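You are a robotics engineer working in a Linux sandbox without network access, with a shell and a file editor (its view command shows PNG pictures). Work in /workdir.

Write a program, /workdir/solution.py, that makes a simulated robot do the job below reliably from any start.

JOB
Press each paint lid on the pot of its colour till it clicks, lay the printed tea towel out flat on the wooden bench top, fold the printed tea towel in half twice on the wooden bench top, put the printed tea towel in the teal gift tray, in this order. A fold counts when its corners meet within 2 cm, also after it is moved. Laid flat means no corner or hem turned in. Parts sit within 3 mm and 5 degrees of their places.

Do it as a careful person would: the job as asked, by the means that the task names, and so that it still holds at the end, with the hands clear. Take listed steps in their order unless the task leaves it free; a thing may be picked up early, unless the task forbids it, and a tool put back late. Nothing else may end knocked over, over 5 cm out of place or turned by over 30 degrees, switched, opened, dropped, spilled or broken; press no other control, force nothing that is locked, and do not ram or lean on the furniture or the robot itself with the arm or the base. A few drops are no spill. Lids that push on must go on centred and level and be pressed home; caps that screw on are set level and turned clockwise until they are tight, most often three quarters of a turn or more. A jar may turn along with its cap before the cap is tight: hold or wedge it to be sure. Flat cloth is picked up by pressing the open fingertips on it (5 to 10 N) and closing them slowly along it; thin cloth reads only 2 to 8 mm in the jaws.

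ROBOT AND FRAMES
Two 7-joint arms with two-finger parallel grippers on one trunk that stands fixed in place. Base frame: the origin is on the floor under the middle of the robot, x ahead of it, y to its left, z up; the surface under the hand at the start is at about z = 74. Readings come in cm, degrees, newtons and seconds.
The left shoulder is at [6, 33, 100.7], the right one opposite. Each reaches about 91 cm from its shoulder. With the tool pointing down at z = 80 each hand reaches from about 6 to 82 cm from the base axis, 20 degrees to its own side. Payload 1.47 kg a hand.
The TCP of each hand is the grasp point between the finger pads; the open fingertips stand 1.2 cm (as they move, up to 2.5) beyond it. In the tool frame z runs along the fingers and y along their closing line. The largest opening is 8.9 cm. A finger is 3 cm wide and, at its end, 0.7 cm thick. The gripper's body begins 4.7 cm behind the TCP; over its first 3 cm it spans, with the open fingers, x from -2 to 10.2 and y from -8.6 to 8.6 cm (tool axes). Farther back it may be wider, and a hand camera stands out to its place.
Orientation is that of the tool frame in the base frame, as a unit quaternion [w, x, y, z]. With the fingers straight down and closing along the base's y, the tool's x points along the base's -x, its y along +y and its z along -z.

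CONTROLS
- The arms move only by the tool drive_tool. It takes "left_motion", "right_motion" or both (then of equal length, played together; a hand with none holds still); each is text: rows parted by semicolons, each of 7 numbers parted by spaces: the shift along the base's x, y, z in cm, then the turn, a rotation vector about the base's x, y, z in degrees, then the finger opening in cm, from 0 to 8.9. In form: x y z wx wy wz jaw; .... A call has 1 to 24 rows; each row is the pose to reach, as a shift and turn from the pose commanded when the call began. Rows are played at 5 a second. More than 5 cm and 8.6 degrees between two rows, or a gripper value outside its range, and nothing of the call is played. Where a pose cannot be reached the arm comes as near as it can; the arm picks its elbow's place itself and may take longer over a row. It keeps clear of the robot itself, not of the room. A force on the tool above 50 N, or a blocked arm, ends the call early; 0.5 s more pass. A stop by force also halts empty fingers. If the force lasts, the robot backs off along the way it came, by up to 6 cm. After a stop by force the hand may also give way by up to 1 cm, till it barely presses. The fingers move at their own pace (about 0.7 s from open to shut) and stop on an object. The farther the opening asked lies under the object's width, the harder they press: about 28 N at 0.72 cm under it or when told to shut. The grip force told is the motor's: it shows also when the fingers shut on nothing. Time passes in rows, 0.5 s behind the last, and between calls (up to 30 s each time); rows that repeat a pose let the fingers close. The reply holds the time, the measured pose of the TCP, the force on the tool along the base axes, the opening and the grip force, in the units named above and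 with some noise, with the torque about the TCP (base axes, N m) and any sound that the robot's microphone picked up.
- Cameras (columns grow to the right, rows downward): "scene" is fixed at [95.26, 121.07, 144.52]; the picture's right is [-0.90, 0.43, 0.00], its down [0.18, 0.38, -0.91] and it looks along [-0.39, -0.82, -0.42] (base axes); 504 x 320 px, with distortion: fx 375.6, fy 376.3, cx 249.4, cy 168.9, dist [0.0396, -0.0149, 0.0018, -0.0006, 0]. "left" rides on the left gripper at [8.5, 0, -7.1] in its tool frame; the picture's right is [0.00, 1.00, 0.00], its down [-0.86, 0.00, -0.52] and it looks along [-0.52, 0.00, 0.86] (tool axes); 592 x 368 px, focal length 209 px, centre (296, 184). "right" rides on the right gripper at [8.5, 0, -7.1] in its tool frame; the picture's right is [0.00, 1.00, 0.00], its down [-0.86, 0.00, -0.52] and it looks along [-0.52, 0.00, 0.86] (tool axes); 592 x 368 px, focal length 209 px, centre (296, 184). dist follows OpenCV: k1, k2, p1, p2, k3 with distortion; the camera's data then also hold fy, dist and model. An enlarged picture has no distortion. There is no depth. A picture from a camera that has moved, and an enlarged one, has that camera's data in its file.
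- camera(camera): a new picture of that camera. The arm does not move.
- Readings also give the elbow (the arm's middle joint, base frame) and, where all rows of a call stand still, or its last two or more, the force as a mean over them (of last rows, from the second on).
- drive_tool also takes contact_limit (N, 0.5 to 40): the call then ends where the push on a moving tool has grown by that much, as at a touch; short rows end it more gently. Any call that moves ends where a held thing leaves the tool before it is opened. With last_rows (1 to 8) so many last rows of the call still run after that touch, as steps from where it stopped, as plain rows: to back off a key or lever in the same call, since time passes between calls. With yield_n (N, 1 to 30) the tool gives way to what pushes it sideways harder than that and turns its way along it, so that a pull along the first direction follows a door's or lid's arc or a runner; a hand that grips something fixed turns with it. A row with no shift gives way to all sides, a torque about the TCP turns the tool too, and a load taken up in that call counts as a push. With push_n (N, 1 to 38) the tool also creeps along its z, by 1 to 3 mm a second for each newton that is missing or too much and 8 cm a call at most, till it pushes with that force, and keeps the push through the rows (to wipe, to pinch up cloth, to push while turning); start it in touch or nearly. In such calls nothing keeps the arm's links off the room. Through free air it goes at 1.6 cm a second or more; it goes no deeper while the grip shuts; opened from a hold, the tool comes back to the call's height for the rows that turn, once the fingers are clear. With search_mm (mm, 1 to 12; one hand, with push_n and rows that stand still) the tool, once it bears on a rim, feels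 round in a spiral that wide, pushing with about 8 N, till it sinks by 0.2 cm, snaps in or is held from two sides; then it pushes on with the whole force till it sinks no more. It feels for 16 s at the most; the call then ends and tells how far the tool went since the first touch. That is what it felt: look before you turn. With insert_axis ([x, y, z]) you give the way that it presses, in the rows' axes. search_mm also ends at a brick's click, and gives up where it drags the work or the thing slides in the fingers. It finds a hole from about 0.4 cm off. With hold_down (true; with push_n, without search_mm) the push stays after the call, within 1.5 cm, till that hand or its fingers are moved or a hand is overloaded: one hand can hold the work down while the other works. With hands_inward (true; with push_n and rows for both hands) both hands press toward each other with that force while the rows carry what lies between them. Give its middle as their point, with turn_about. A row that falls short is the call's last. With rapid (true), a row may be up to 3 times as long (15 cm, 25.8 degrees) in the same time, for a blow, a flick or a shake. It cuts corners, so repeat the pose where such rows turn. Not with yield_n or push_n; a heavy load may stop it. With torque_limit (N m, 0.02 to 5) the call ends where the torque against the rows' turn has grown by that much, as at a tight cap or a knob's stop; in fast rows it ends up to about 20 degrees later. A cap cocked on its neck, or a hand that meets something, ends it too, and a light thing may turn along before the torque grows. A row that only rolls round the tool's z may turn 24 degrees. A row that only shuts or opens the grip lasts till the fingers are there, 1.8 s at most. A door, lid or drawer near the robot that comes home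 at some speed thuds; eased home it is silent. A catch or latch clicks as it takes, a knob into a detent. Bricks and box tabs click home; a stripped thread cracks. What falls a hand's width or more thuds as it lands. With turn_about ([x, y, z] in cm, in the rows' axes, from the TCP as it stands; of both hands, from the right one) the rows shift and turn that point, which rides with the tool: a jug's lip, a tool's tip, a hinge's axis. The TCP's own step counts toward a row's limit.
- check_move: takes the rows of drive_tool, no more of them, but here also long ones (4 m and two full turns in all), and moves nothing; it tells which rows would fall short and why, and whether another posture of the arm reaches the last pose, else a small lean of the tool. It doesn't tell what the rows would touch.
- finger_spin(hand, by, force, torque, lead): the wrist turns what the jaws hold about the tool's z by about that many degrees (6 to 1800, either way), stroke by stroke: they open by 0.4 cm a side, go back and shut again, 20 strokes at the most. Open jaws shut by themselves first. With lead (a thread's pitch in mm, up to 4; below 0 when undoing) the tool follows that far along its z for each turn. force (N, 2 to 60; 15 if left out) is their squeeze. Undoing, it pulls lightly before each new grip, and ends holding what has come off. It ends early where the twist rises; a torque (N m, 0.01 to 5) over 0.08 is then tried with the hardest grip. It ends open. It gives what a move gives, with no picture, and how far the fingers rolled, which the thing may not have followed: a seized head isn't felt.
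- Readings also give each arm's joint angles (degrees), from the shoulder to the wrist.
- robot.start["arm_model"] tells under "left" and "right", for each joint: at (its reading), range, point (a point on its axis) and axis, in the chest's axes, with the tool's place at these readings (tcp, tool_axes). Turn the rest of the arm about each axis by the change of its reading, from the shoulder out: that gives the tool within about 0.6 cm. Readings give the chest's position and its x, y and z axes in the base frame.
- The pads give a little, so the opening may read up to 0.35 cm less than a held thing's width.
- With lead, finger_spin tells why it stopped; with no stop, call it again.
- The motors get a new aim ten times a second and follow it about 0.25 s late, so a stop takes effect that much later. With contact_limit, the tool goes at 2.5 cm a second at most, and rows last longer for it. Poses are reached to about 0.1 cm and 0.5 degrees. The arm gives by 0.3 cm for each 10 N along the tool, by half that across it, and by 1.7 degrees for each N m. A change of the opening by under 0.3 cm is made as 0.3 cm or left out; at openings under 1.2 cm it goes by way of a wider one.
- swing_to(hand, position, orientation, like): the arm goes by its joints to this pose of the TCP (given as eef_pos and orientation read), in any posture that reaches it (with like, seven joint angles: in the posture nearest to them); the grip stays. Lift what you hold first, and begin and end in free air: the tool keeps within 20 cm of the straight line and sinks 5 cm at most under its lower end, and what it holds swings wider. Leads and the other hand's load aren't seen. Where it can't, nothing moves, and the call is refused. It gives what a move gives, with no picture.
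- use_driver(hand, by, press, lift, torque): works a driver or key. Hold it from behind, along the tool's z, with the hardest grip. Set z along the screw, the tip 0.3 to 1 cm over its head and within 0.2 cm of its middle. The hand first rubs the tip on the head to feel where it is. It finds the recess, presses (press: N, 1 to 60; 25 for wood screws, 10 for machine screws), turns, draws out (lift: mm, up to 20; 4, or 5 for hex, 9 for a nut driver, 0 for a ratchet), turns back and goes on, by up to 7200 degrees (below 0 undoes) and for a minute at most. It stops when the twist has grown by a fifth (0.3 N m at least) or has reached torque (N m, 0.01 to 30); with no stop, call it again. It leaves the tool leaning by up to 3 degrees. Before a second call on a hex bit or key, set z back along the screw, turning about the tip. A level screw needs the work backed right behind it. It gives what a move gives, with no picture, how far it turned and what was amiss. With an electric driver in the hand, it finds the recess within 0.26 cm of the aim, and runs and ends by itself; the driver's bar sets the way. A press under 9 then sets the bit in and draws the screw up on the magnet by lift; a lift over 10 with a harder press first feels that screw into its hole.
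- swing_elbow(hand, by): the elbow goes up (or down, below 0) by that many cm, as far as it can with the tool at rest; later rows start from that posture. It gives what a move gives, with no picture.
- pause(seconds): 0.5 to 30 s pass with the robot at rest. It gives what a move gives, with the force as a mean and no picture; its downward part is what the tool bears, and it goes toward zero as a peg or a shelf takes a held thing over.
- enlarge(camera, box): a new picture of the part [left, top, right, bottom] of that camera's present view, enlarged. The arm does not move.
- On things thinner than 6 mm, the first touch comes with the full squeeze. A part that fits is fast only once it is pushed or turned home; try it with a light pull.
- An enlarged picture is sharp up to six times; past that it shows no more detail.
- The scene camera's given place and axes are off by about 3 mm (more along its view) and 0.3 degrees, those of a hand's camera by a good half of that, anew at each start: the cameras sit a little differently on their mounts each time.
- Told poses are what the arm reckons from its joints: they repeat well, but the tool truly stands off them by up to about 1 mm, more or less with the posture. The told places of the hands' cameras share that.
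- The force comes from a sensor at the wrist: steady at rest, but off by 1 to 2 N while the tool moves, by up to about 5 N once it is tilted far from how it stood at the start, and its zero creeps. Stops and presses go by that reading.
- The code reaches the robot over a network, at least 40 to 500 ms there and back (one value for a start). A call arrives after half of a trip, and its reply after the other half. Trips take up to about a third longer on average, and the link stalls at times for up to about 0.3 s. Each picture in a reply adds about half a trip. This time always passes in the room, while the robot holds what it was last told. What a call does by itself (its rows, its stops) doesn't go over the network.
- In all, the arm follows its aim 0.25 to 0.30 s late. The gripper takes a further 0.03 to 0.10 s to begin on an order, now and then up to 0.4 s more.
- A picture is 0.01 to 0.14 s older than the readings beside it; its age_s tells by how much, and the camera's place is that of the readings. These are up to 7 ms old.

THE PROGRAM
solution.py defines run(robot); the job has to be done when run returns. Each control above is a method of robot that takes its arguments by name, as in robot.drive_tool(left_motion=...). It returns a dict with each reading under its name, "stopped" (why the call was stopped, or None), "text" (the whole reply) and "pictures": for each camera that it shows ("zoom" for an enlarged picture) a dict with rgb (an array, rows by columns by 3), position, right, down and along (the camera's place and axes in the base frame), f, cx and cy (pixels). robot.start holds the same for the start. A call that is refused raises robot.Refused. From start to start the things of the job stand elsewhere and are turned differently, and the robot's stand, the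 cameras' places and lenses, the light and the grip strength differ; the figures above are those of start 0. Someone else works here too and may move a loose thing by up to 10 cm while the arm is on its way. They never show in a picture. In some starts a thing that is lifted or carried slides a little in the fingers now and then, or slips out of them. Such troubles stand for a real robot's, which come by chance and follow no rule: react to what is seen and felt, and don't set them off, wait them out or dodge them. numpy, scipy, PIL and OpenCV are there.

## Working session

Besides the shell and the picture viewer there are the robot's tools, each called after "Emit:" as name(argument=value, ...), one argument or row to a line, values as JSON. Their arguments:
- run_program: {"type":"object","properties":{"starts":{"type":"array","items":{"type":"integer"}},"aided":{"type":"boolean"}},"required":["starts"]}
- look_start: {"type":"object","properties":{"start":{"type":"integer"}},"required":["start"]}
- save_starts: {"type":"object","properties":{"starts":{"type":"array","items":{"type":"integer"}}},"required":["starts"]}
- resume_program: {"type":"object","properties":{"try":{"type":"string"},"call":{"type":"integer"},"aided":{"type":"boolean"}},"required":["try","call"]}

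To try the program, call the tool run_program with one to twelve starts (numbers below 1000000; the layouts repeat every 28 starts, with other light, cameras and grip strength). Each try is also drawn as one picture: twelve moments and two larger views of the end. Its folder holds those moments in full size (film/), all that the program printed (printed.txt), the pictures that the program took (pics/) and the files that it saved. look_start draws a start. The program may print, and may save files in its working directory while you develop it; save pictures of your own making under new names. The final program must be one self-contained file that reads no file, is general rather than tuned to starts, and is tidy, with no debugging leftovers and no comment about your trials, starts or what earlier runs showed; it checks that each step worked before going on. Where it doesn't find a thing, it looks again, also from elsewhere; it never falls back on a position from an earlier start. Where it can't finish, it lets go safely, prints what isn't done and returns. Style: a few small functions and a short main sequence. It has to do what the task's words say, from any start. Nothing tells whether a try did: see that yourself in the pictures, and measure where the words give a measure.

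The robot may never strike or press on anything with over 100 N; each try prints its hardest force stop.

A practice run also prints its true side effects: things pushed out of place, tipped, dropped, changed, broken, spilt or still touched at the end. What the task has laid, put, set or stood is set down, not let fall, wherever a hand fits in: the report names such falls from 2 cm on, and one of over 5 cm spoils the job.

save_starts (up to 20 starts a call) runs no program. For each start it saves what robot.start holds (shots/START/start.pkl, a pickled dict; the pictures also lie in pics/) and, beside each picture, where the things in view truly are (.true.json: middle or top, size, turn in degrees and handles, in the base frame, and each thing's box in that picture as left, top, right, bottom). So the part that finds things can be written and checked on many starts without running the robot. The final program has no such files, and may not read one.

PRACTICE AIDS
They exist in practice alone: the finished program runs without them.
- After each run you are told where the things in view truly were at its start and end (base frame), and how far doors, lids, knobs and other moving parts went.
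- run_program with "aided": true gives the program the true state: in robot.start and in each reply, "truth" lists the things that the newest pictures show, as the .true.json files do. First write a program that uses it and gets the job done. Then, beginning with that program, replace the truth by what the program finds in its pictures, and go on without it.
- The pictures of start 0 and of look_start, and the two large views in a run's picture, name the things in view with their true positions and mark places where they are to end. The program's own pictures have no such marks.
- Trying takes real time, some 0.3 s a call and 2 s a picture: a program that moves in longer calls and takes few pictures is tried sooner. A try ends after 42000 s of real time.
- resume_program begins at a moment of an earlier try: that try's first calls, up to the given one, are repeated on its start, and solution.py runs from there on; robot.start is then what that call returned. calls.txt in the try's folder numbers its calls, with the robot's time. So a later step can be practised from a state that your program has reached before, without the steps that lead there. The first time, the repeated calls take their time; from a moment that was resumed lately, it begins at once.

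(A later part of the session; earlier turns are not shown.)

```bash
cd /workdir; ls; wc -l src/*.py; cat tools/mk.sh; cat src/cloth.py
```

```text
pics
runs
shots
solution.py
src
src_012
src_013
src_019
src_021
src_022
src_025
src_027
src_028
src_029
src_030
src_034
src_037
src_038
src_039
src_040
src_041
src_042
src_045
src_047
src_053
start0
tmp
tools
   210 src/base.py
   620 src/cloth.py
   130 src/clothsee.py
    73 src/dev.py
    44 src/devcloth.py
    98 src/dry.py
    17 src/e1.py
    57 src/e10.py
   115 src/e11.py
   114 src/e12.py
   119 src/e13.py
   152 src/e14.py
   121 src/e15.py
    10 src/e16.py
    19 src/e17.py
    35 src/e18.py
     9 src/e19.py
    18 src/e2.py
   114 src/e20.py
    12 src/e21.py
    48 src/e22.py
    66 src/e23.py
    77 src/e24.py
    65 src/e25.py
    62 src/e26.py
    95 src/e27.py
   129 src/e28.py
     9 src/e29.py
   132 src/e3.py
    22 src/e30.py
   167 src/e4.py
   107 src/e5.py
    22 src/e6.py
    26 src/e7.py
   289 src/e8.py
    96 src/e9.py
    66 src/geom.py
   163 src/lids.py
    92 src/lidsee.py
  3820 total
#!/bin/sh
cd /workdir/src && cat base.py geom.py dev.py lidsee.py lids.py clothsee.py devcloth.py cloth.py $1.py > ../solution.py


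X, Y = np.eye(2)
FACING = {"left": 270.0, "right": 90.0}
CROSSWISE = {"left": 180.0, "right": 90.0}
BITES, GAP, HEM, INSET, LAYER, FINGER = (3.0, 3.4, 3.8), 1.2, 2.1, 1.5, 0.13, 0.7
LET_FALL = (1.3, 0, 0), (2, 0, 0), (2.7, 0, 0.1), (3.4, 0, 0.3), (3.4, 0, 0.8), (3.4, 0, 2), (3.4, 0, 3.2)
PAT_DOWN = (1.3, 0, 0), (2.3, 0, 0.5), (3.4, 0, 0.9), (3.4, 0, 0.9), (2.4, 1, 0.8), (1.4, 2, 0.2), (1.4, 2, 0), (1.4, 2, 1), (1.4, 2, 5.5)
LET_SINK = (1.3, 0, 0), (2.5, 0, 0), (4, 0, 0.3), (4, 0, 2), (4, 0, 4.5)
Bite = collections.namedtuple("Bite", "xy out yaw")
Pile = collections.namedtuple("Pile", "thickness level depth gap force")
Edge = collections.namedtuple("Edge", "way pile insets yaws")
SINGLE, DOUBLE, FOURFOLD = Pile(LAYER, 0.4, 3.0, GAP, 6), Pile(0.22, 1.1, 3.2, GAP, 9.5), Pile(0.43, 1.3, 5.3, 1.5, 12)
LOOSE_EDGES = [Edge(way, SINGLE, (inset, 2.5), (270, yaw)) for way, yaw in ((90, 90), (22, 270)) for inset in (2.5, 4.5)]
NEAR_EDGE = Edge(90, SINGLE, (INSET, INSET), (270, 90))
LEFT_EDGE = Edge(0, DOUBLE, (INSET, 2.8), (270, 270))
LAST_FOLD = Edge(0, FOURFOLD, (2.6, 2.6), (270, 270))


def way_of(ends):
    """The way from an edge's right end, which is given last, to its left one."""
    return unit(ends[0] - ends[1])


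def raised(p, by):
    return p + vec(0, 0, by, 0, 0, 0)


def level_reach(hand, p, limit=63.8):
    """The pose, leaning as far as it takes to reach it, but so that both fingertips stay on one level."""
    way = toward(p[3]) * np.sign(toward(p[3]) @ (p[:2] - SHOULDER[hand][:2]))
    p = p.copy()
    for _ in range(15):
        if stretch(hand, p) > limit and way @ unit(p[:2] - SHOULDER[hand][:2]) > 0.3:
            p += vec(0, 0, 0.04, 0, *(2 * way))
    return reachable(hand, p, limit + 0.4)


def levelled(poses, limit=63.8):
    """The poses within reach; a right hand that stands before the left one leans along with it, so that the wrists keep apart."""
    leaning = {h: level_reach(h, p, limit) for h, p in poses.items()}
    if len(poses) == 2 and poses["left"][0] > poses["right"][0] + 8:
        leaning["right"] = level_reach("right", poses["right"] + leaning["left"] - poses["left"], limit)
    return leaning


def abreast(middle, height, span, yaws=FACING, across=Y):
    """Poses for both hands; across points from the right one to the left one."""
    return {h: reachable(h, pose(middle + SIDE[h] * across * span / 2, TOP + height, yaws[h] + heading(across) - 90)) for h in HANDS}


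def over(hand, xy, height, yaw=180.0):
    return {hand: reachable(hand, pose(xy, TOP + height, yaw))}


def apart(bot):
    return norm(bot.pose("left")[:3] - bot.pose("right")[:3])


def carry(bot, *stations, **options):
    """Takes the hands through the stations and makes sure that they got there."""
    stopped = bot.follow({h: [s[h] for s in stations] for h in stations[0]}, **options)["stopped"]
    if stopped or bot.misses(stations[-1]):
        raise Setback(stopped or "a hand fell short")


class Bench:
    """The bench's near edge, the tray, and the middle of the free lane to the right of it."""

    def __init__(self, bot):
        self.bot = bot
        for xy in ((48, 25), (40, 40), (55, 30), (45, 15)):
            self.post = over("left", xy, 42)
            carry(bot, self.post, jaw=OPEN)
            pic = bot.look("left")
            if self.find_tray(pic):
                break
        else:
            raise Setback("the tray is not to be seen")
        self.post = over("left", (48, max(25, self.tray[1] + 2)), 42)
        self.lane = np.clip(0, self.tray[1] - 45, self.tray[1] - 39)
        scene = Scene(pic, TOP, ((10, self.lane - 5), (60, self.lane + 22)))
        self.edge = np.median(scene.xy[np.argmax(ndi.binary_opening(scene.wood, iterations=3) | scene.cloth, 0), 0, 0])
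        self.area = vec(self.edge, self.lane - 27), vec(self.edge + 76, self.tray[1] + 24)

    def find_tray(self, *pics):
        """The tray is what shows teal both on the level of its rim and on that of its foot."""
        levels = [(Scene(pic, TOP), Scene(pic, TOP + TRAY_HEIGHT)) for pic in pics]
        teal = ndi.binary_opening(np.any([foot.teal & rim.teal for foot, rim in levels], 0), iterations=2)
        if not teal.any():
            return False
        middle, size, angle = cv2.minAreaRect(np.float32(levels[0][0].xy[largest(ndi.binary_dilation(teal, iterations=20), teal) & teal]))
        log("TRAYSEEN", vec(*middle), vec(*size), angle, TRUTH.get("towel tray", {}).get("top"), TRUTH.get("towel tray", {}).get("yaw"))
        if abs(np.sort(size) - TRAY_SIZE).max() > 2.5:
            return False
        self.tray, self.tray_way = vec(*middle), toward(nearest_turn(angle + 90 * (size[1] > size[0]), 90, 180))
        return True

    def free(self, xy, margin):
        """Whether these places keep that far from the bench's edge and the tray's walls."""
        beyond_wall = (abs((xy - self.tray) @ np.array([right_of(self.tray_way), self.tray_way]).T) - TRAY_SIZE / 2).max(-1)
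        return (abs(beyond_wall) > margin) & (xy > self.area[0] + margin - (2.5, 0)).all(-1)

    def has_room(self, bite, opening):
        middle, half = bite.xy + bite.out * opening / 2, toward(bite.yaw + 90) * (opening / 2 + 0.3)
        return self.free(np.linspace(middle - half, middle + half), 1.9).all()

    def see(self, hand, around=None, radius=9, height=0.2, plain=0.0):
        if around is None:
            return Scene(self.bot.look(hand), TOP + height, self.area)
        return Scene(self.bot.look(hand), TOP + height, (np.maximum(around - radius, self.area[0]), around + radius), 0.1 if radius < 15 else 0.2, plain)

    def overview(self):
        carry(self.bot, self.post | over("right", (self.edge + 27, self.lane - 6.5), 38, 90), jaw=OPEN)
        log("JOINTS", *[self.bot.state[h + "_joint angles"] for h in HANDS])
        for h in HANDS:
            self.bot.relax(h)
        self.find_tray(self.bot.look("left"))
        return self.see("right")

    def close_view(self, xy):
        carry(self.bot, over("left", self.bot.pose("left")[:2] + 12 * Y, 22, self.bot.pose("left")[3]))
        carry(self.bot, self.post | over("right", xy + 3 * X, 22), jaw=OPEN)
        self.find_tray(self.bot.look("left"))
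        scene = self.see("right", height=0.5)
        log("FOLDED", vec(*cv2.minAreaRect(np.float32(scene.points()))[1]), scene.area(), TW())
        return scene

    def tray_view(self):
        carry(self.bot, over("right", self.bot.pose("right")[:2] - 8 * Y, 16, self.bot.pose("right")[3]))
        carry(self.bot, over("left", self.tray, 26, 90) | over("right", (self.edge + 20, self.tray[1] - 45), 24), jaw=OPEN)
        scene = Scene(self.bot.look("left"), TOP + 0.9, (self.tray - 18, self.tray + 18), 0.1)
        log("INTRAY", self.tray, vec(*cv2.minAreaRect(np.float32(scene.points()))[0]), vec(*cv2.minAreaRect(np.float32(scene.points()))[1]), scene.area(), TW())
        return scene

    def ends_below(self, guesses, side, height, radius=9):
        """Each hand's close view of its end of an edge."""
        return np.array([self.see(h, guesses[i], radius, height, 0.01).ends(way_of(guesses), side)[i] for i, h in enumerate(HANDS)])


def above(bites, height):
    return levelled({h: pose(bite.xy, TOP + height, bite.yaw) for h, bite in bites.items()})


def finger_loads(bot, hand, unloaded, spread):
    """The sum of the forces on the two fingertips, and by how much the outer one bears more."""
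    force, torque = np.split(bot.wrench(hand) - unloaded, 2)
    torque = 100 * torque - np.cross(TIP * pointing(bot.pose(hand)), force)
    return force[2], 2 * torque[:2] @ right_of(spread) / max(spread @ spread, 1)


def stroke(bot, bites, jaws, thickness, base, force, heights=(8, 3.5, 1.5), balanced=False):
    """One fingertip holds the cloth down at the bite, while the other one, farther out and that much lower, goes through these openings."""
    def touching(h, jaw):
        slope = drops[h] / (max(jaw, 0 if jaws[-1] else 3) + FINGER)
        height = bases[h] + drops[h] - slope * (jaw + FINGER) / 2
        return pose(bites[h].xy + bites[h].out * jaw / 2, TOP + height, bites[h].yaw, -bites[h].out * np.degrees(slope))

    def at(jaw):
        return {h: advance(touching(h, jaw) + leans[h], TIP - tip_length(jaw)) for h in bites}

    bases, drops = dict.fromkeys(bites, base + 0.05), {h: 1.2 * thickness * norm(bite.out) for h, bite in bites.items()}
    hardest = {h: max((raised(touching(h, jaw), 2) for jaw in jaws), key=lambda p: stretch(h, p)) for h in bites}
    leans = {h: p - hardest[h] for h, p in levelled(hardest).items()}
    carry(bot, *({h: reachable(h, raised(p, z), 64.2) for h, p in at(jaws[0]).items()} for z in heights), jaw=jaws[0])
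    unloaded, now = {h: bot.wrench(h) for h in bites}, at(jaws[0])
    carry(bot, now, step=0.4)
    for _ in range(8):
        loads = {h: finger_loads(bot, h, unloaded[h], bite.out * (jaws[0] + FINGER)) for h, bite in bites.items()}
        log("LOAD", *[vec(*loads[h], drops[h], bases[h]) for h in bites])
        if all(press - balanced * abs(excess) > 0.6 * force for press, excess in loads.values()):
            break
        for h, (press, excess) in loads.items():
            tilt = -0.09 * np.clip(excess / press, -1, 1) if balanced and press > 3 else 0
            drops[h] += tilt
            bases[h] += np.clip((press - force) / 20, -force / 25, 0.6) - tilt / 2
        bot.play({h: [[*motion(now[h], p), jaws[0]]] for h, p in at(jaws[0]).items()})
        now = at(jaws[0])
    log("PRESS")
    if max(loads.values())[0] > 35:
        raise Setback("the fingers stand on something")
    bot.play({h: [[*motion(now[h], at(jaw)[h]), jaw] for jaw in jaws] for h in bites})
    if balanced:
        log("AFTER", *[vec(*finger_loads(bot, h, unloaded[h], bite.out * (jaws[-1] + FINGER))) for h, bite in bites.items()])


def pinch(bot, bench, bites, opening, thickness, base=0.0, force=7):
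    """Ploughs the cloth up against the inner fingertip and lifts it. Returns whether the fingers hold any."""
    if not all(bench.has_room(bite, opening) for bite in bites.values()):
        raise Setback("no room for the fingers")
    stroke(bot, bites, (*np.arange(opening, 1.3, -0.5), 0), thickness, base, force)
    bot.follow({h: [p] for h, p in above(bites, 2.7 + thickness).items()}, step=1.5)
    return all(0.15 < bot.width(h) < 2.5 for h in bites)


def release(bot, outs, steps):
    """Opens outward only, so that the hem between the fingers falls that way; steps give opening, advance and rise."""
    rows = {}
    for h, out in outs.items():
        way, back = rotation(bot.pose(h)).apply([[0, 1, 0], [0, 0, -1]])
        way, back = way * np.sign(way[:2] @ out), back if back[0] < 0 else vec(0, 0, 1)
        rows[h] = [[*(way * jaw / 2 + vec(*out, 0) * ahead + back * max(rise, -way[2] * jaw)), 0, 0, 0, jaw] for jaw, ahead, rise in steps]
    bot.play(rows)


def grip_spots(bench, scene, hand):
    points = scene.xy[ndi.distance_transform_edt(scene.cloth) * scene.cell > 2.6]
    return points[bench.free(points, 5.2) & (abs(norm(points - SHOULDER[hand][:2]) - 49) < 29) & (SIDE[hand] * (points[:, 1] - bench.lane) > -20)]


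def take_anywhere(bot, bench, scene, hand, away_from):
    """Pinches the top layer as far from that point as the hand can."""
    spots = grip_spots(bench, scene, hand)
    if not len(spots):
        raise Setback("the towel is out of reach")
    spot = spots[np.argmax(norm(spots - away_from))]
    yaw = heading(spot - SHOULDER[hand][:2]) + 180
    if stretch(hand, pose(spot, TOP + 3)) < 63.8:
        yaw = nearest_turn(heading(spot - away_from) + 90, 180, 180)
    out = toward(nearest_turn(yaw + 90, heading(spot - scene.points().mean(0)), 180))
    for opening, *touch in ((4.0, 0, 0.3, 7), (6.0, 0.25, 0, 12)):
        if pinch(bot, bench, {hand: Bite(spot - out * opening / 2, out, yaw)}, opening, *touch):
            return
    raise Setback("the fingers did not get the towel")


def take_corner(bot, bench, hand, corner, depth, yaw):
    bite = Bite(corner.xy + corner.short * INSET + corner.long * depth, -corner.long, nearest_turn(heading(corner.short), yaw, 180))
    held = bench.has_room(bite, depth + GAP) and pinch(bot, bench, {hand: bite}, depth + GAP, LAYER)
    zoom(bot, [hand], "corner")
    return held


def drop_end(bot, hand):
    carry(bot, over(hand, bot.pose(hand), 2.5, bot.pose(hand)[3]), step=3)
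    bot.play({hand: [[0, 0, rise, 0, 0, 0, 3.5] for rise in (0, 3, 7)]})


def fetch(bot, bench):
    """The left hand brings the towel into the lane. Returns the right hand's view of it and where it was let go."""
    for offset in (8, -12, 24):
        carry(bot, over("left", bench.tray + (15, offset), 30, 270) | over("right", (bench.edge + 22, bench.lane - 32), 30, 90))
        scene = bench.see("left", height=2)
        if len(grip_spots(bench, scene, "left")):
            break
    take_anywhere(bot, bench, scene, "left", scene.points().mean(0) + (10, 10))
    end = vec(bench.edge + 50, bench.lane + 22)
    carry(bot, over("left", bot.pose("left")[:2] - (4, 4), 36), over("left", (bench.edge + 5, bench.lane + 2), 46))
    carry(bot, over("left", end, 8), step=3.5)
    drop_end(bot, "left")
    carry(bot, bench.post | over("right", (bench.edge + 20, bench.lane + 3), 23, 90), jaw=OPEN)
    bot.relax("right")
    scene = bench.see("right")
    log("FETCHED", TW())
    return scene, end


def trail(bot, bench, scene, away_from):
    """The right hand drags the towel up over the bench's edge, so that a corner comes last. Returns how far it went."""
    start, end = vec(bench.edge - 5, min(bench.lane + 10, 0)), vec(bench.edge + 57, bench.lane - 13)
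    take_anywhere(bot, bench, scene, "right", away_from)
    carry(bot, over("right", bot.pose("right"), 15), over("right", (bench.edge + 13, bench.lane), 50), over("right", start, 58))
    carry(bot, over("right", start, 44), over("right", (start + end) / 2, 20), over("right", end, 8), over("right", end - (17, 9), 17), step=4.2)
< truncated lines 336-415 >
... 27 else 1.2
        carry(bot, abreast(middle, 27, span, yaws))
    log("NOTE U%.1f/%.1f/%.2f" % (span, slack - bot.force("left")[1], bot.state["left_ft_torque"][2] - twist))
    return min(span, limit, SHORT - 2 * INSET), bot.state["left_ft_torque"][2] - twist


class Hold:
    """The way both hands hold an edge of the towel, and where they have to be for any other place of it."""

    def __init__(self, edge, ends, deeper=0.0):
        self.edge, self.ends, self.depth = edge, ends, edge.pile.depth + deeper
        self.length = norm(ends[0] - ends[1])
        self.bites = self.bites_for(ends.mean(0), way_of(ends), -1)
        self.opening = self.depth + edge.pile.gap

    def bites_for(self, middle, across, side):
        """Side is 1 or -1 for an edge that lies facing to the right or left of its way, and 0 for one that the towel hangs from."""
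        out, turn = side * right_of(across), nearest_turn(heading(across), self.edge.way) - 90
        return {h: Bite(middle - out * self.depth + SIDE[h] * across * (self.length / 2 - inset), out, yaw + turn)
                for h, inset, yaw in zip(HANDS, self.edge.insets, self.edge.yaws)}

    def poses(self, middle, across, side, height):
        return {h: reachable(h, pose(bite.xy, TOP + height, bite.yaw), 62.2) for h, bite in self.bites_for(middle, across, side).items()}

    def lifted(self, back, height, flat=1):
        across = way_of(self.ends)
        return self.poses(self.ends.mean(0) + right_of(across) * back, across, -flat, height)

    def possible(self, bench):
        return (way_of(self.ends) @ toward(self.edge.way) > 0.85 and 15.5 < norm(self.bites["left"].xy - self.bites["right"].xy) < SHORT
                and all(bench.has_room(bite, self.opening) and 22.5 < norm(bite.xy - SHOULDER[h][:2]) < 77 for h, bite in self.bites.items()))


def close_on(bot, bench, hold):
    """Returns whether all layers came up with the fingers."""
    pile, far = hold.edge.pile, np.argmax(hold.ends[:, 0])
    stroke(bot, hold.bites, (*np.arange(hold.opening, 1.3, -0.5), 0), pile.thickness, 0, pile.force, (5.5, 3, 1.5), pile is FOURFOLD)
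    log("SHUT", *map(bot.width, HANDS), TW())
    with contextlib.suppress(Setback):
        if pile is SINGLE:
            carry(bot, above(hold.bites, 2.8), step=1.5)
        elif pile is DOUBLE:
            carry(bot, hold.lifted(0, 2.5), hold.lifted(7, 6.5, 0.4), step=2)
            if bench.see(HANDS[far], hold.ends[far], 12).cover(hold.ends[far] - 2 * X, 4) > 0.06:
                return False
        else:
            carry(bot, hold.lifted(0, 3), hold.lifted(0, 9), step=3)
        return min(map(bot.width, HANDS)) > max(0.15, 0.7 * pile.thickness)
    return False


def take_edge(bot, bench, scene, edge):
    """Lifts all layers of the edge by its two ends."""
    hold = Hold(edge, scene.ends(scene.axis(toward(edge.way))))
    for deeper in (0, 0.4, 0.8):
        carry(bot, above({h: bite._replace(xy=bite.xy + (hold.depth - 1.2) * bite.out) for h, bite in hold.bites.items()}, 10), jaw=OPEN)
        hold = Hold(edge, bench.ends_below(hold.ends, -1, edge.pile.level), deeper)
        log("ENDS", round(edge.pile.thickness / 0.11), deeper, *hold.ends, TW())
        if not hold.possible(bench):
            raise Setback("the edge is out of shape")
        held = close_on(bot, bench, hold)
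        zoom(bot, HANDS[:1], "edge")
        log("HELD", held, *[bot.width(h) for h in HANDS], *[bot.pose(h)[:3] for h in HANDS], TW())
        if held:
            return hold
        carry(bot, hold.lifted(-0.3, 2), hold.lifted(-0.5, 0.3 + edge.pile.thickness), step=1.5)
        release(bot, {h: bite.out for h, bite in hold.bites.items()}, LET_FALL)
    raise Setback("the fingers did not get the whole edge")


def set_down(bot, goal, out):
    carry(bot, *({h: p + vec(*(-back * out), rise, 0, 0, 0) for h, p in goal.items()} for back, rise in ((2, 3), (0, 1.2), (0, 0.4), (0, 0))), step=2.5)


def comb_out(bot, bench, yaws, span):
    """Hangs the towel in front of the bench, draws it up over the edge and lays it down at full length."""
    length, tail = LONG - HEM, vec(max(bench.edge + 4, 27), bench.lane)
    too_far = norm(tail + (LONG, span / 2) - SHOULDER["left"][:2]) - 80
    tail[1] += np.clip(too_far, 0, 2)
    way = toward(np.clip(1.5 * (too_far - 4), 0, 4.5))
    grip = span, yaws, -right_of(way)
    front, end = tail - way * (tail[0] - bench.edge + 5), tail + way * length
    carry(bot, abreast(front + (15, 2), 30, span - 1, {h: (bot.pose(h)[3] + yaws[h]) / 2 for h in HANDS}), abreast(front, LONG + 2, *grip))
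    carry(bot, *(abreast(xy, z, *grip) for xy, z in ((front, LONG - 10), (front + 31 * way, 7), (end - 6 * way, 4))), step=3.8)
    set_down(bot, {h: p - vec(*(2.7 * way), 0, 0, 0, 0) for h, p in abreast(end + 2.7 * way, 0.85, *grip).items()}, way)
    release(bot, dict.fromkeys(HANDS, way), PAT_DOWN)
    log("COMBED", tail, TW())


def loose_edge(bench, scene):
    """A short edge that the hands can take, with an end that the print shows to be a corner."""
    for edge in LOOSE_EDGES if scene.area() > 0.62 * LONG * SHORT else ():
        across = scene.axis(toward(edge.way))
        ends = scene.ends(across)
        known = any(norm(c.xy - end) < 3 and abs(c.short @ across) > 0.8 for c in scene.corners(0.6) for end in ends)
        if known and Hold(edge, ends).possible(bench):
            return edge


def spread(bot, bench, scene, edge):
    """Combs the towel out by this loose edge, or else by a short edge that is first found in the heap."""
    if edge:
        take_edge(bot, bench, scene, edge)
        yaws = dict(zip(HANDS, edge.yaws))
        comb_out(bot, bench, yaws, pull_taut(bot, bench, yaws, SHORT - sum(edge.insets))[0])
    else:
        take_ear(bot, bench, take_diagonal(bot, bench, scene))
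        span, twist = pull_taut(bot, bench, CROSSWISE, SHORT - 2)
        comb_out(bot, bench, FACING | {"left": 90 if twist < 0 and span > 25 else 270}, span)


def flatten(bot, bench):
    passes = 0
    for turn in range(14):
        scene = bench.overview()
        edge = passes < 3 and loose_edge(bench, scene)
        log("VIEW_flat", turn, scene.lies_flat(), edge and edge.way, scene.cloth.sum() * 0.04 / 1680, TW(), [(np.round(c.xy, 1).tolist(), round(c.flaw, 2)) for c in scene.corners(1)])
        if passes and scene.lies_flat() and Hold(NEAR_EDGE, scene.ends(scene.axis(Y))).possible(bench):
            return scene
        LATE(bot)
        passes = passes + 1 if edge else 0
        try:
            spread(bot, bench, scene, edge)
        except Setback as trouble:
            log("SETBACK", trouble, [f.name for f in _tb.extract_tb(trouble.__traceback__)][1:])
            let_go(bot, bench)
            passes *= 3
    raise Setback("the towel does not lie flat")


def turn_over(bot, bench, scene, edge, low, high, arc):
    """Lifts the edge toward the opposite one, whose middle is first drawn within these bounds. Returns the hold and the ends of the lower half."""
    ends = scene.ends(scene.axis(toward(edge.way)), 1)
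    across, hold = way_of(ends), take_edge(bot, bench, scene, edge)
    ends += ends.mean(0).clip(low, high) - ends.mean(0)
    carry(bot, *(hold.poses(ends.mean(0) - right_of(across) * back, across, side, height) for back, height, side in arc), step=2.8)
    ends = bench.ends_below(ends, 1, edge.pile.level, 8.5)
    log("TAILS", *ends, norm(ends[0] - ends[1]) - hold.length, TW())
    if abs(norm(ends[0] - ends[1]) - hold.length) > 3:
        raise Setback("the lower half is out of shape")
    return hold, ends


def lay_on(bot, bench, hold, ends, goal):
    """Sets the ends of the held edge down at the goal, which moves along with the ends of the lower half if they slide ahead."""
    for last in (False, False, True):
        across, slid = way_of(goal), np.zeros(2)
        set_down(bot, hold.poses(goal.mean(0), across, 1, 0.9), right_of(across))
        with contextlib.suppress(Setback):
            slid = ((bench.ends_below(ends, 1, SINGLE.level, 6) - ends) @ right_of(across)).clip(0, 2.5)
        log("SLID", slid, TW())
        if last or max(slid) < 0.7:
            return goal.mean(0), across
        ends, goal = (points + np.outer(slid, right_of(across)) for points in (ends, goal))


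def fold_along(bot, bench, scene):
    """Turns the near half over onto the far one."""
    arc = (29, 26, 0), (22, 20.5, 0), (14, 13, 0)
    hold, ends = turn_over(bot, bench, scene, NEAR_EDGE, None, (max(bench.edge + 28, 55), bench.tray[1] - 40), arc)
    across = way_of(ends)
    goal = ends + np.outer(V["beyond1"], right_of(across)) - V["aside1"] * across
    carry(bot, hold.poses(goal.mean(0) - 6 * right_of(across), way_of(goal), 1, 7), step=2.8)
    middle, across = lay_on(bot, bench, hold, ends, goal)
    log("DOWN", *[bot.pose(h)[:3] for h in HANDS], TW())
    release(bot, dict.fromkeys(HANDS, right_of(across)), PAT_DOWN)
    carry(bot, hold.poses(middle, across, 1, 10))
    log("CORNERS 0", *ends, TW())
    GROSS()
    return bench.close_view(middle - X * LONG / 4)


def fold_across(bot, bench, scene):
    """Turns the left half over onto the right one, corners on corners, and smooths its edge outward."""
    arc = (25, 13, 0), (16, 12, 0), (10, 9, 0.4), (6, 7, 0.7)
    hold, ends = turn_over(bot, bench, scene, LEFT_EDGE, (0, min(-14, bench.tray[1] - 38)), None, arc)
    across = way_of(ends)
    out = right_of(across)
    middle = ends[0] + (V["along2"] - hold.length / 2) * across + V["beyond2"] * out
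    set_down(bot, hold.poses(middle, across, 1, 0.9), out)
    zoom(bot, HANDS[:1], "down")
    log("DOWN", *[bot.pose(h)[:3] for h in HANDS], TW())
    release(bot, dict.fromkeys(HANDS, out), LET_FALL)
    log("LOOSE", TW())
    stroke(bot, hold.bites_for(middle - 2.8 * out, across, 1), np.arange(1.3, 6, 0.5), -0.12, 0.55, 3.5, (4, 1.5))
    bot.play({h: [[0, 0, rise, 0, 0, 0, 6.2] for rise in (1, 3)] for h in HANDS})
    carry(bot, hold.poses(middle, across, 1, 6), hold.poses(middle, across, 1, 10))
    return bench.close_view(middle + Y * SHORT / 4)


def put_in_tray(bot, bench, scene):
    """Lifts the folded towel by its last fold and lowers it into the tray with its open side first."""
    hold, across = take_edge(bot, bench, scene, LAST_FOLD), bench.tray_way
    start, angle, far = hold.ends.mean(0), heading(way_of(hold.ends)), right_of(across)
    along = (scene.points() - scene.ends(scene.axis(X)).mean(0)) @ toward(angle)
    middle = bench.tray - (np.percentile(along, (1, 99)).mean() + 0.4) * across
    way = (0, 0.05, 13), (0.1, 0.3, 17), (0.5, 0.7, 18), (1, 1, 18)
    carry(bot, *(hold.poses(start + (middle + 2.3 * far - start) * gone, toward(angle + (heading(across) - angle) * turned), -1, height)
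                 for gone, turned, height in way), step=3.5)
    bot.look("left"); log("HUNG", bot.width("left"), bot.width("right"), bot.force("left"), bot.force("right"), TW())
    landing = (2.3, 15), (3.7, 14.2), (1.1, 12.4), (-0.4, 10.4), (-4.4, 6.4), (-7.4, 3.4), (-8.7, 1.7), (-8.8, 1.25)
    carry(bot, *(hold.poses(middle + ahead * far, across, -1, height) for ahead, height in landing), step=1.2)
    log("LANDED", TW())
    release(bot, dict.fromkeys(HANDS, -far), LET_SINK)
    carry(bot, hold.poses(middle - 8.8 * far, across, -1, 9))
    return bench.tray_view()


def corner_below(bot, bench, hand, guess, ways, level, yaw):
    """The outline's corner as it is seen from straight above."""
    carry(bot, over(hand, guess + 7 * toward(yaw), 8, yaw), jaw=OPEN)
    corner = bench.see(hand, guess, 7, level + 0.4, 0.01).corner(*ways, guess)
    log("OUTLINE", corner, *ways, TW())
    return corner


def pile_heights(bot, hand, spots, level, yaw):
    """The heights at which the shut fingertips come to rest on these spots. The arm gives outward as it presses, which is made up for."""
    now, heights = pose(spots[0], TOP + level + 1.6, yaw), []
    carry(bot, {hand: raised(now, 3)}, {hand: now}, jaw=0)
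    for xy in spots:
        pressed = pose(xy - 0.2 * unit(xy - SHOULDER[hand][:2]), TOP + level - 0.05, yaw)
        path = *(pose(place, TOP + level + z, yaw) for place, z in ((now, 1.6), (xy, 1.6), (xy, 0.7))), pressed, pressed
        bot.play({hand: [[*motion(now, p), 0] for p in path]})
        now = pressed
        heights.append(bot.pose(hand)[2] - TOP - level)
    bot.play({hand: [[0, 0, rise, 0, 0, 0, 0] for rise in (1.5, 5)]})
    return np.array(heights)


def corner_gap(bot, bench, hand, scene, ways, level):
    """How far apart the four corners lie: the outline shows the outermost ones, and the pile gets thinner where the innermost one ends."""
    yaws = [nearest_turn(heading(way) + 90, 135, 180) for way in ways]
    corner, inner = corner_below(bot, bench, hand, scene.corner(*ways), ways, level, yaws[0]), []
    if not bench.free(corner, 1.0):
        return np.inf
    for (out, side), yaw in zip((ways, ways[::-1]), yaws):
        spots = [xy for xy in corner - 1.8 * side + np.outer(vec(-4.5, *np.arange(-2.6, -0.5, 0.4)) + FINGER, out) if bench.free(xy, 1.9)]
        full, *heights = pile_heights(bot, hand, [corner - 5 * out - 5.5 * side, *spots], level, yaw)
        log("PROBES", out, round(full, 3), np.round(heights, 3).tolist(), TW())
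        inner.append(corner @ out - 2.8 + 0.4 * np.argmax([*(np.array(heights[1:]) < heights[0] - 0.055), True]))
    spread = np.array(ways) @ corner_below(bot, bench, hand, corner, ways, level, yaws[1]) - inner
    log("GAUGE", spread, norm(spread), TW())
    return norm(spread)


def let_go(bot, bench):
    """Lays down in the lane whatever the hands still hold, and lifts them clear."""
    for h in HANDS:
        bot.relax(h)
    holding = [h for h in HANDS if bot.jaw[h] == 0 and bot.width(h) > 0.08]
    if holding and max(bot.pose(h)[2] for h in holding) > TOP + 8:
        middle = np.mean([bot.pose(h)[:2] for h in HANDS], 0)
        spread = {h: (bot.pose(h)[:2] - middle) * min(1, 45 / apart(bot)) for h in HANDS}
        bot.follow({h: [reachable(h, pose(vec(bench.edge + ahead, bench.lane + 3) + spread[h], TOP + height, bot.pose(h)[3]))
                        for ahead, height in ((16, 42), (36, 25), (36, 5))] for h in HANDS})
    bot.fingers(HANDS, 4)
    for h in sorted(HANDS, key=lambda h: -bot.pose(h)[0]):
        clear = raised(bot.pose(h), max(0, TOP + 14 - bot.pose(h)[2]))
        bot.go(h, *(reachable(h, clear + vec(0, SIDE[h] * aside, 0, 0, 0, 0)) for aside in (0, 10)))


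def pack_towel(bot, bench, scene=None):
    scene = scene or flatten(bot, bench)
    finish(bot, bench, fold_along(bot, bench, scene))


def finish(bot, bench, scene):
    scene = fold_across(bot, bench, scene)
    log("JUDGE", TW())
    hem = scene.axis(X)
    corner_gap(bot, bench, "right", scene, (right_of(hem), hem), 0)
    log("JUDGED", TW())
    GROSS2()
    scene = put_in_tray(bot, bench, scene)
    hem = scene.axis(Y)
    corner_gap(bot, bench, "left", scene, (right_of(hem), hem), 0.4)
    log("FINAL", TW())
```

```bash
cd /workdir; sed -n 225,312p src/cloth.py
```

```text
def take_corner(bot, bench, hand, corner, depth, yaw):
    bite = Bite(corner.xy + corner.short * INSET + corner.long * depth, -corner.long, nearest_turn(heading(corner.short), yaw, 180))
    held = bench.has_room(bite, depth + GAP) and pinch(bot, bench, {hand: bite}, depth + GAP, LAYER)
    zoom(bot, [hand], "corner")
    return held


def drop_end(bot, hand):
    carry(bot, over(hand, bot.pose(hand), 2.5, bot.pose(hand)[3]), step=3)
    bot.play({hand: [[0, 0, rise, 0, 0, 0, 3.5] for rise in (0, 3, 7)]})


def fetch(bot, bench):
    """The left hand brings the towel into the lane. Returns the right hand's view of it and where it was let go."""
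    for offset in (8, -12, 24):
        carry(bot, over("left", bench.tray + (15, offset), 30, 270) | over("right", (bench.edge + 22, bench.lane - 32), 30, 90))
        scene = bench.see("left", height=2)
        if len(grip_spots(bench, scene, "left")):
            break
    take_anywhere(bot, bench, scene, "left", scene.points().mean(0) + (10, 10))
    end = vec(bench.edge + 50, bench.lane + 22)
    carry(bot, over("left", bot.pose("left")[:2] - (4, 4), 36), over("left", (bench.edge + 5, bench.lane + 2), 46))
    carry(bot, over("left", end, 8), step=3.5)
    drop_end(bot, "left")
    carry(bot, bench.post | over("right", (bench.edge + 20, bench.lane + 3), 23, 90), jaw=OPEN)
    bot.relax("right")
    scene = bench.see("right")
    log("FETCHED", TW())
    return scene, end


def trail(bot, bench, scene, away_from):
    """The right hand drags the towel up over the bench's edge, so that a corner comes last. Returns how far it went."""
    start, end = vec(bench.edge - 5, min(bench.lane + 10, 0)), vec(bench.edge + 57, bench.lane - 13)
    take_anywhere(bot, bench, scene, "right", away_from)
    carry(bot, over("right", bot.pose("right"), 15), over("right", (bench.edge + 13, bench.lane), 50), over("right", start, 58))
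    carry(bot, over("right", start, 44), over("right", (start + end) / 2, 20), over("right", end, 8), over("right", end - (17, 9), 17), step=4.2)
    bot.relax("right")
    return start, end


def take_tip(bot, bench, start, end):
    """The left hand takes the trailing corner, if that is far enough from the right one. Returns how far."""
    for depth in BITES:
        carry(bot, over("left", start + (17, 0), 23, 270), jaw=OPEN)
        scene = bench.see("left", start + (17, -7), 22)
        if scene.area() < 10:
            return 0
        tip = scene.farthest(start - end)
        inward = unit(scene.points()[norm(scene.points() - tip) < 8].mean(0) - tip)
        seen = [c for c in scene.corners() if norm(c.xy - tip) < 4]
        log("TIP", depth, norm(tip - end), [(np.round(c.xy, 1).tolist(), round(c.flaw, 2)) for c in scene.corners(1)], bot.width("right"), DIST(bot.pose("right")), DIST(vec(*tip, TOP)))
        if norm(tip - end) < 42:
            return 0
        if take_corner(bot, bench, "left", seen[0] if seen else Corner(tip - right_of(inward) * INSET, inward, right_of(inward), 1), depth, 240):
            return norm(tip - end)
    return 0


def take_diagonal(bot, bench, scene):
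    """Returns a span that the hands can spread to."""
    scene, end = (scene, scene.points().mean(0) + (-4, 4)) if len(grip_spots(bench, scene, "right")) else fetch(bot, bench)
    for _ in range(4):
        start, end = trail(bot, bench, scene, end)
        length = take_tip(bot, bench, start, end)
        if length:
            return min(length - 2.5, 44)
        carry(bot, bench.post | over("right", end - (10, 0), 6), jaw={"left": OPEN})
        drop_end(bot, "right")
        scene = bench.overview()
    raise Setback("no two opposite corners found")


def lay_diagonal(bot, bench, span):
    """Laid down by its diagonal the towel shows its other corners. The right hand lets go."""
    near = vec(max(bench.edge + 6, 29), bench.lane + 20 - span / 2)
    carry(bot, abreast(near + (20, 0), 39, span, CROSSWISE), abreast(near + (36, 0), 37, span, CROSSWISE))
    carry(bot, *(abreast(near + (x, 0), z, span, CROSSWISE) for x, z in ((20, 20), (6, 7), (0, 4.5))), step=4)
    bot.play({"right": [[0, 0, rise, 0, 0, 0, 3.5] for rise in (0, 3, 7)]})


def find_ear(bot, bench):
    """The corner next to the one in the left hand, if it lies open."""
    hold = bot.pose("left")[:2]
    carry(bot, over("right", hold + (24, -19), 24, 90), jaw=OPEN)
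    scene = bench.see("right", hold + (28, -12), 22)
```

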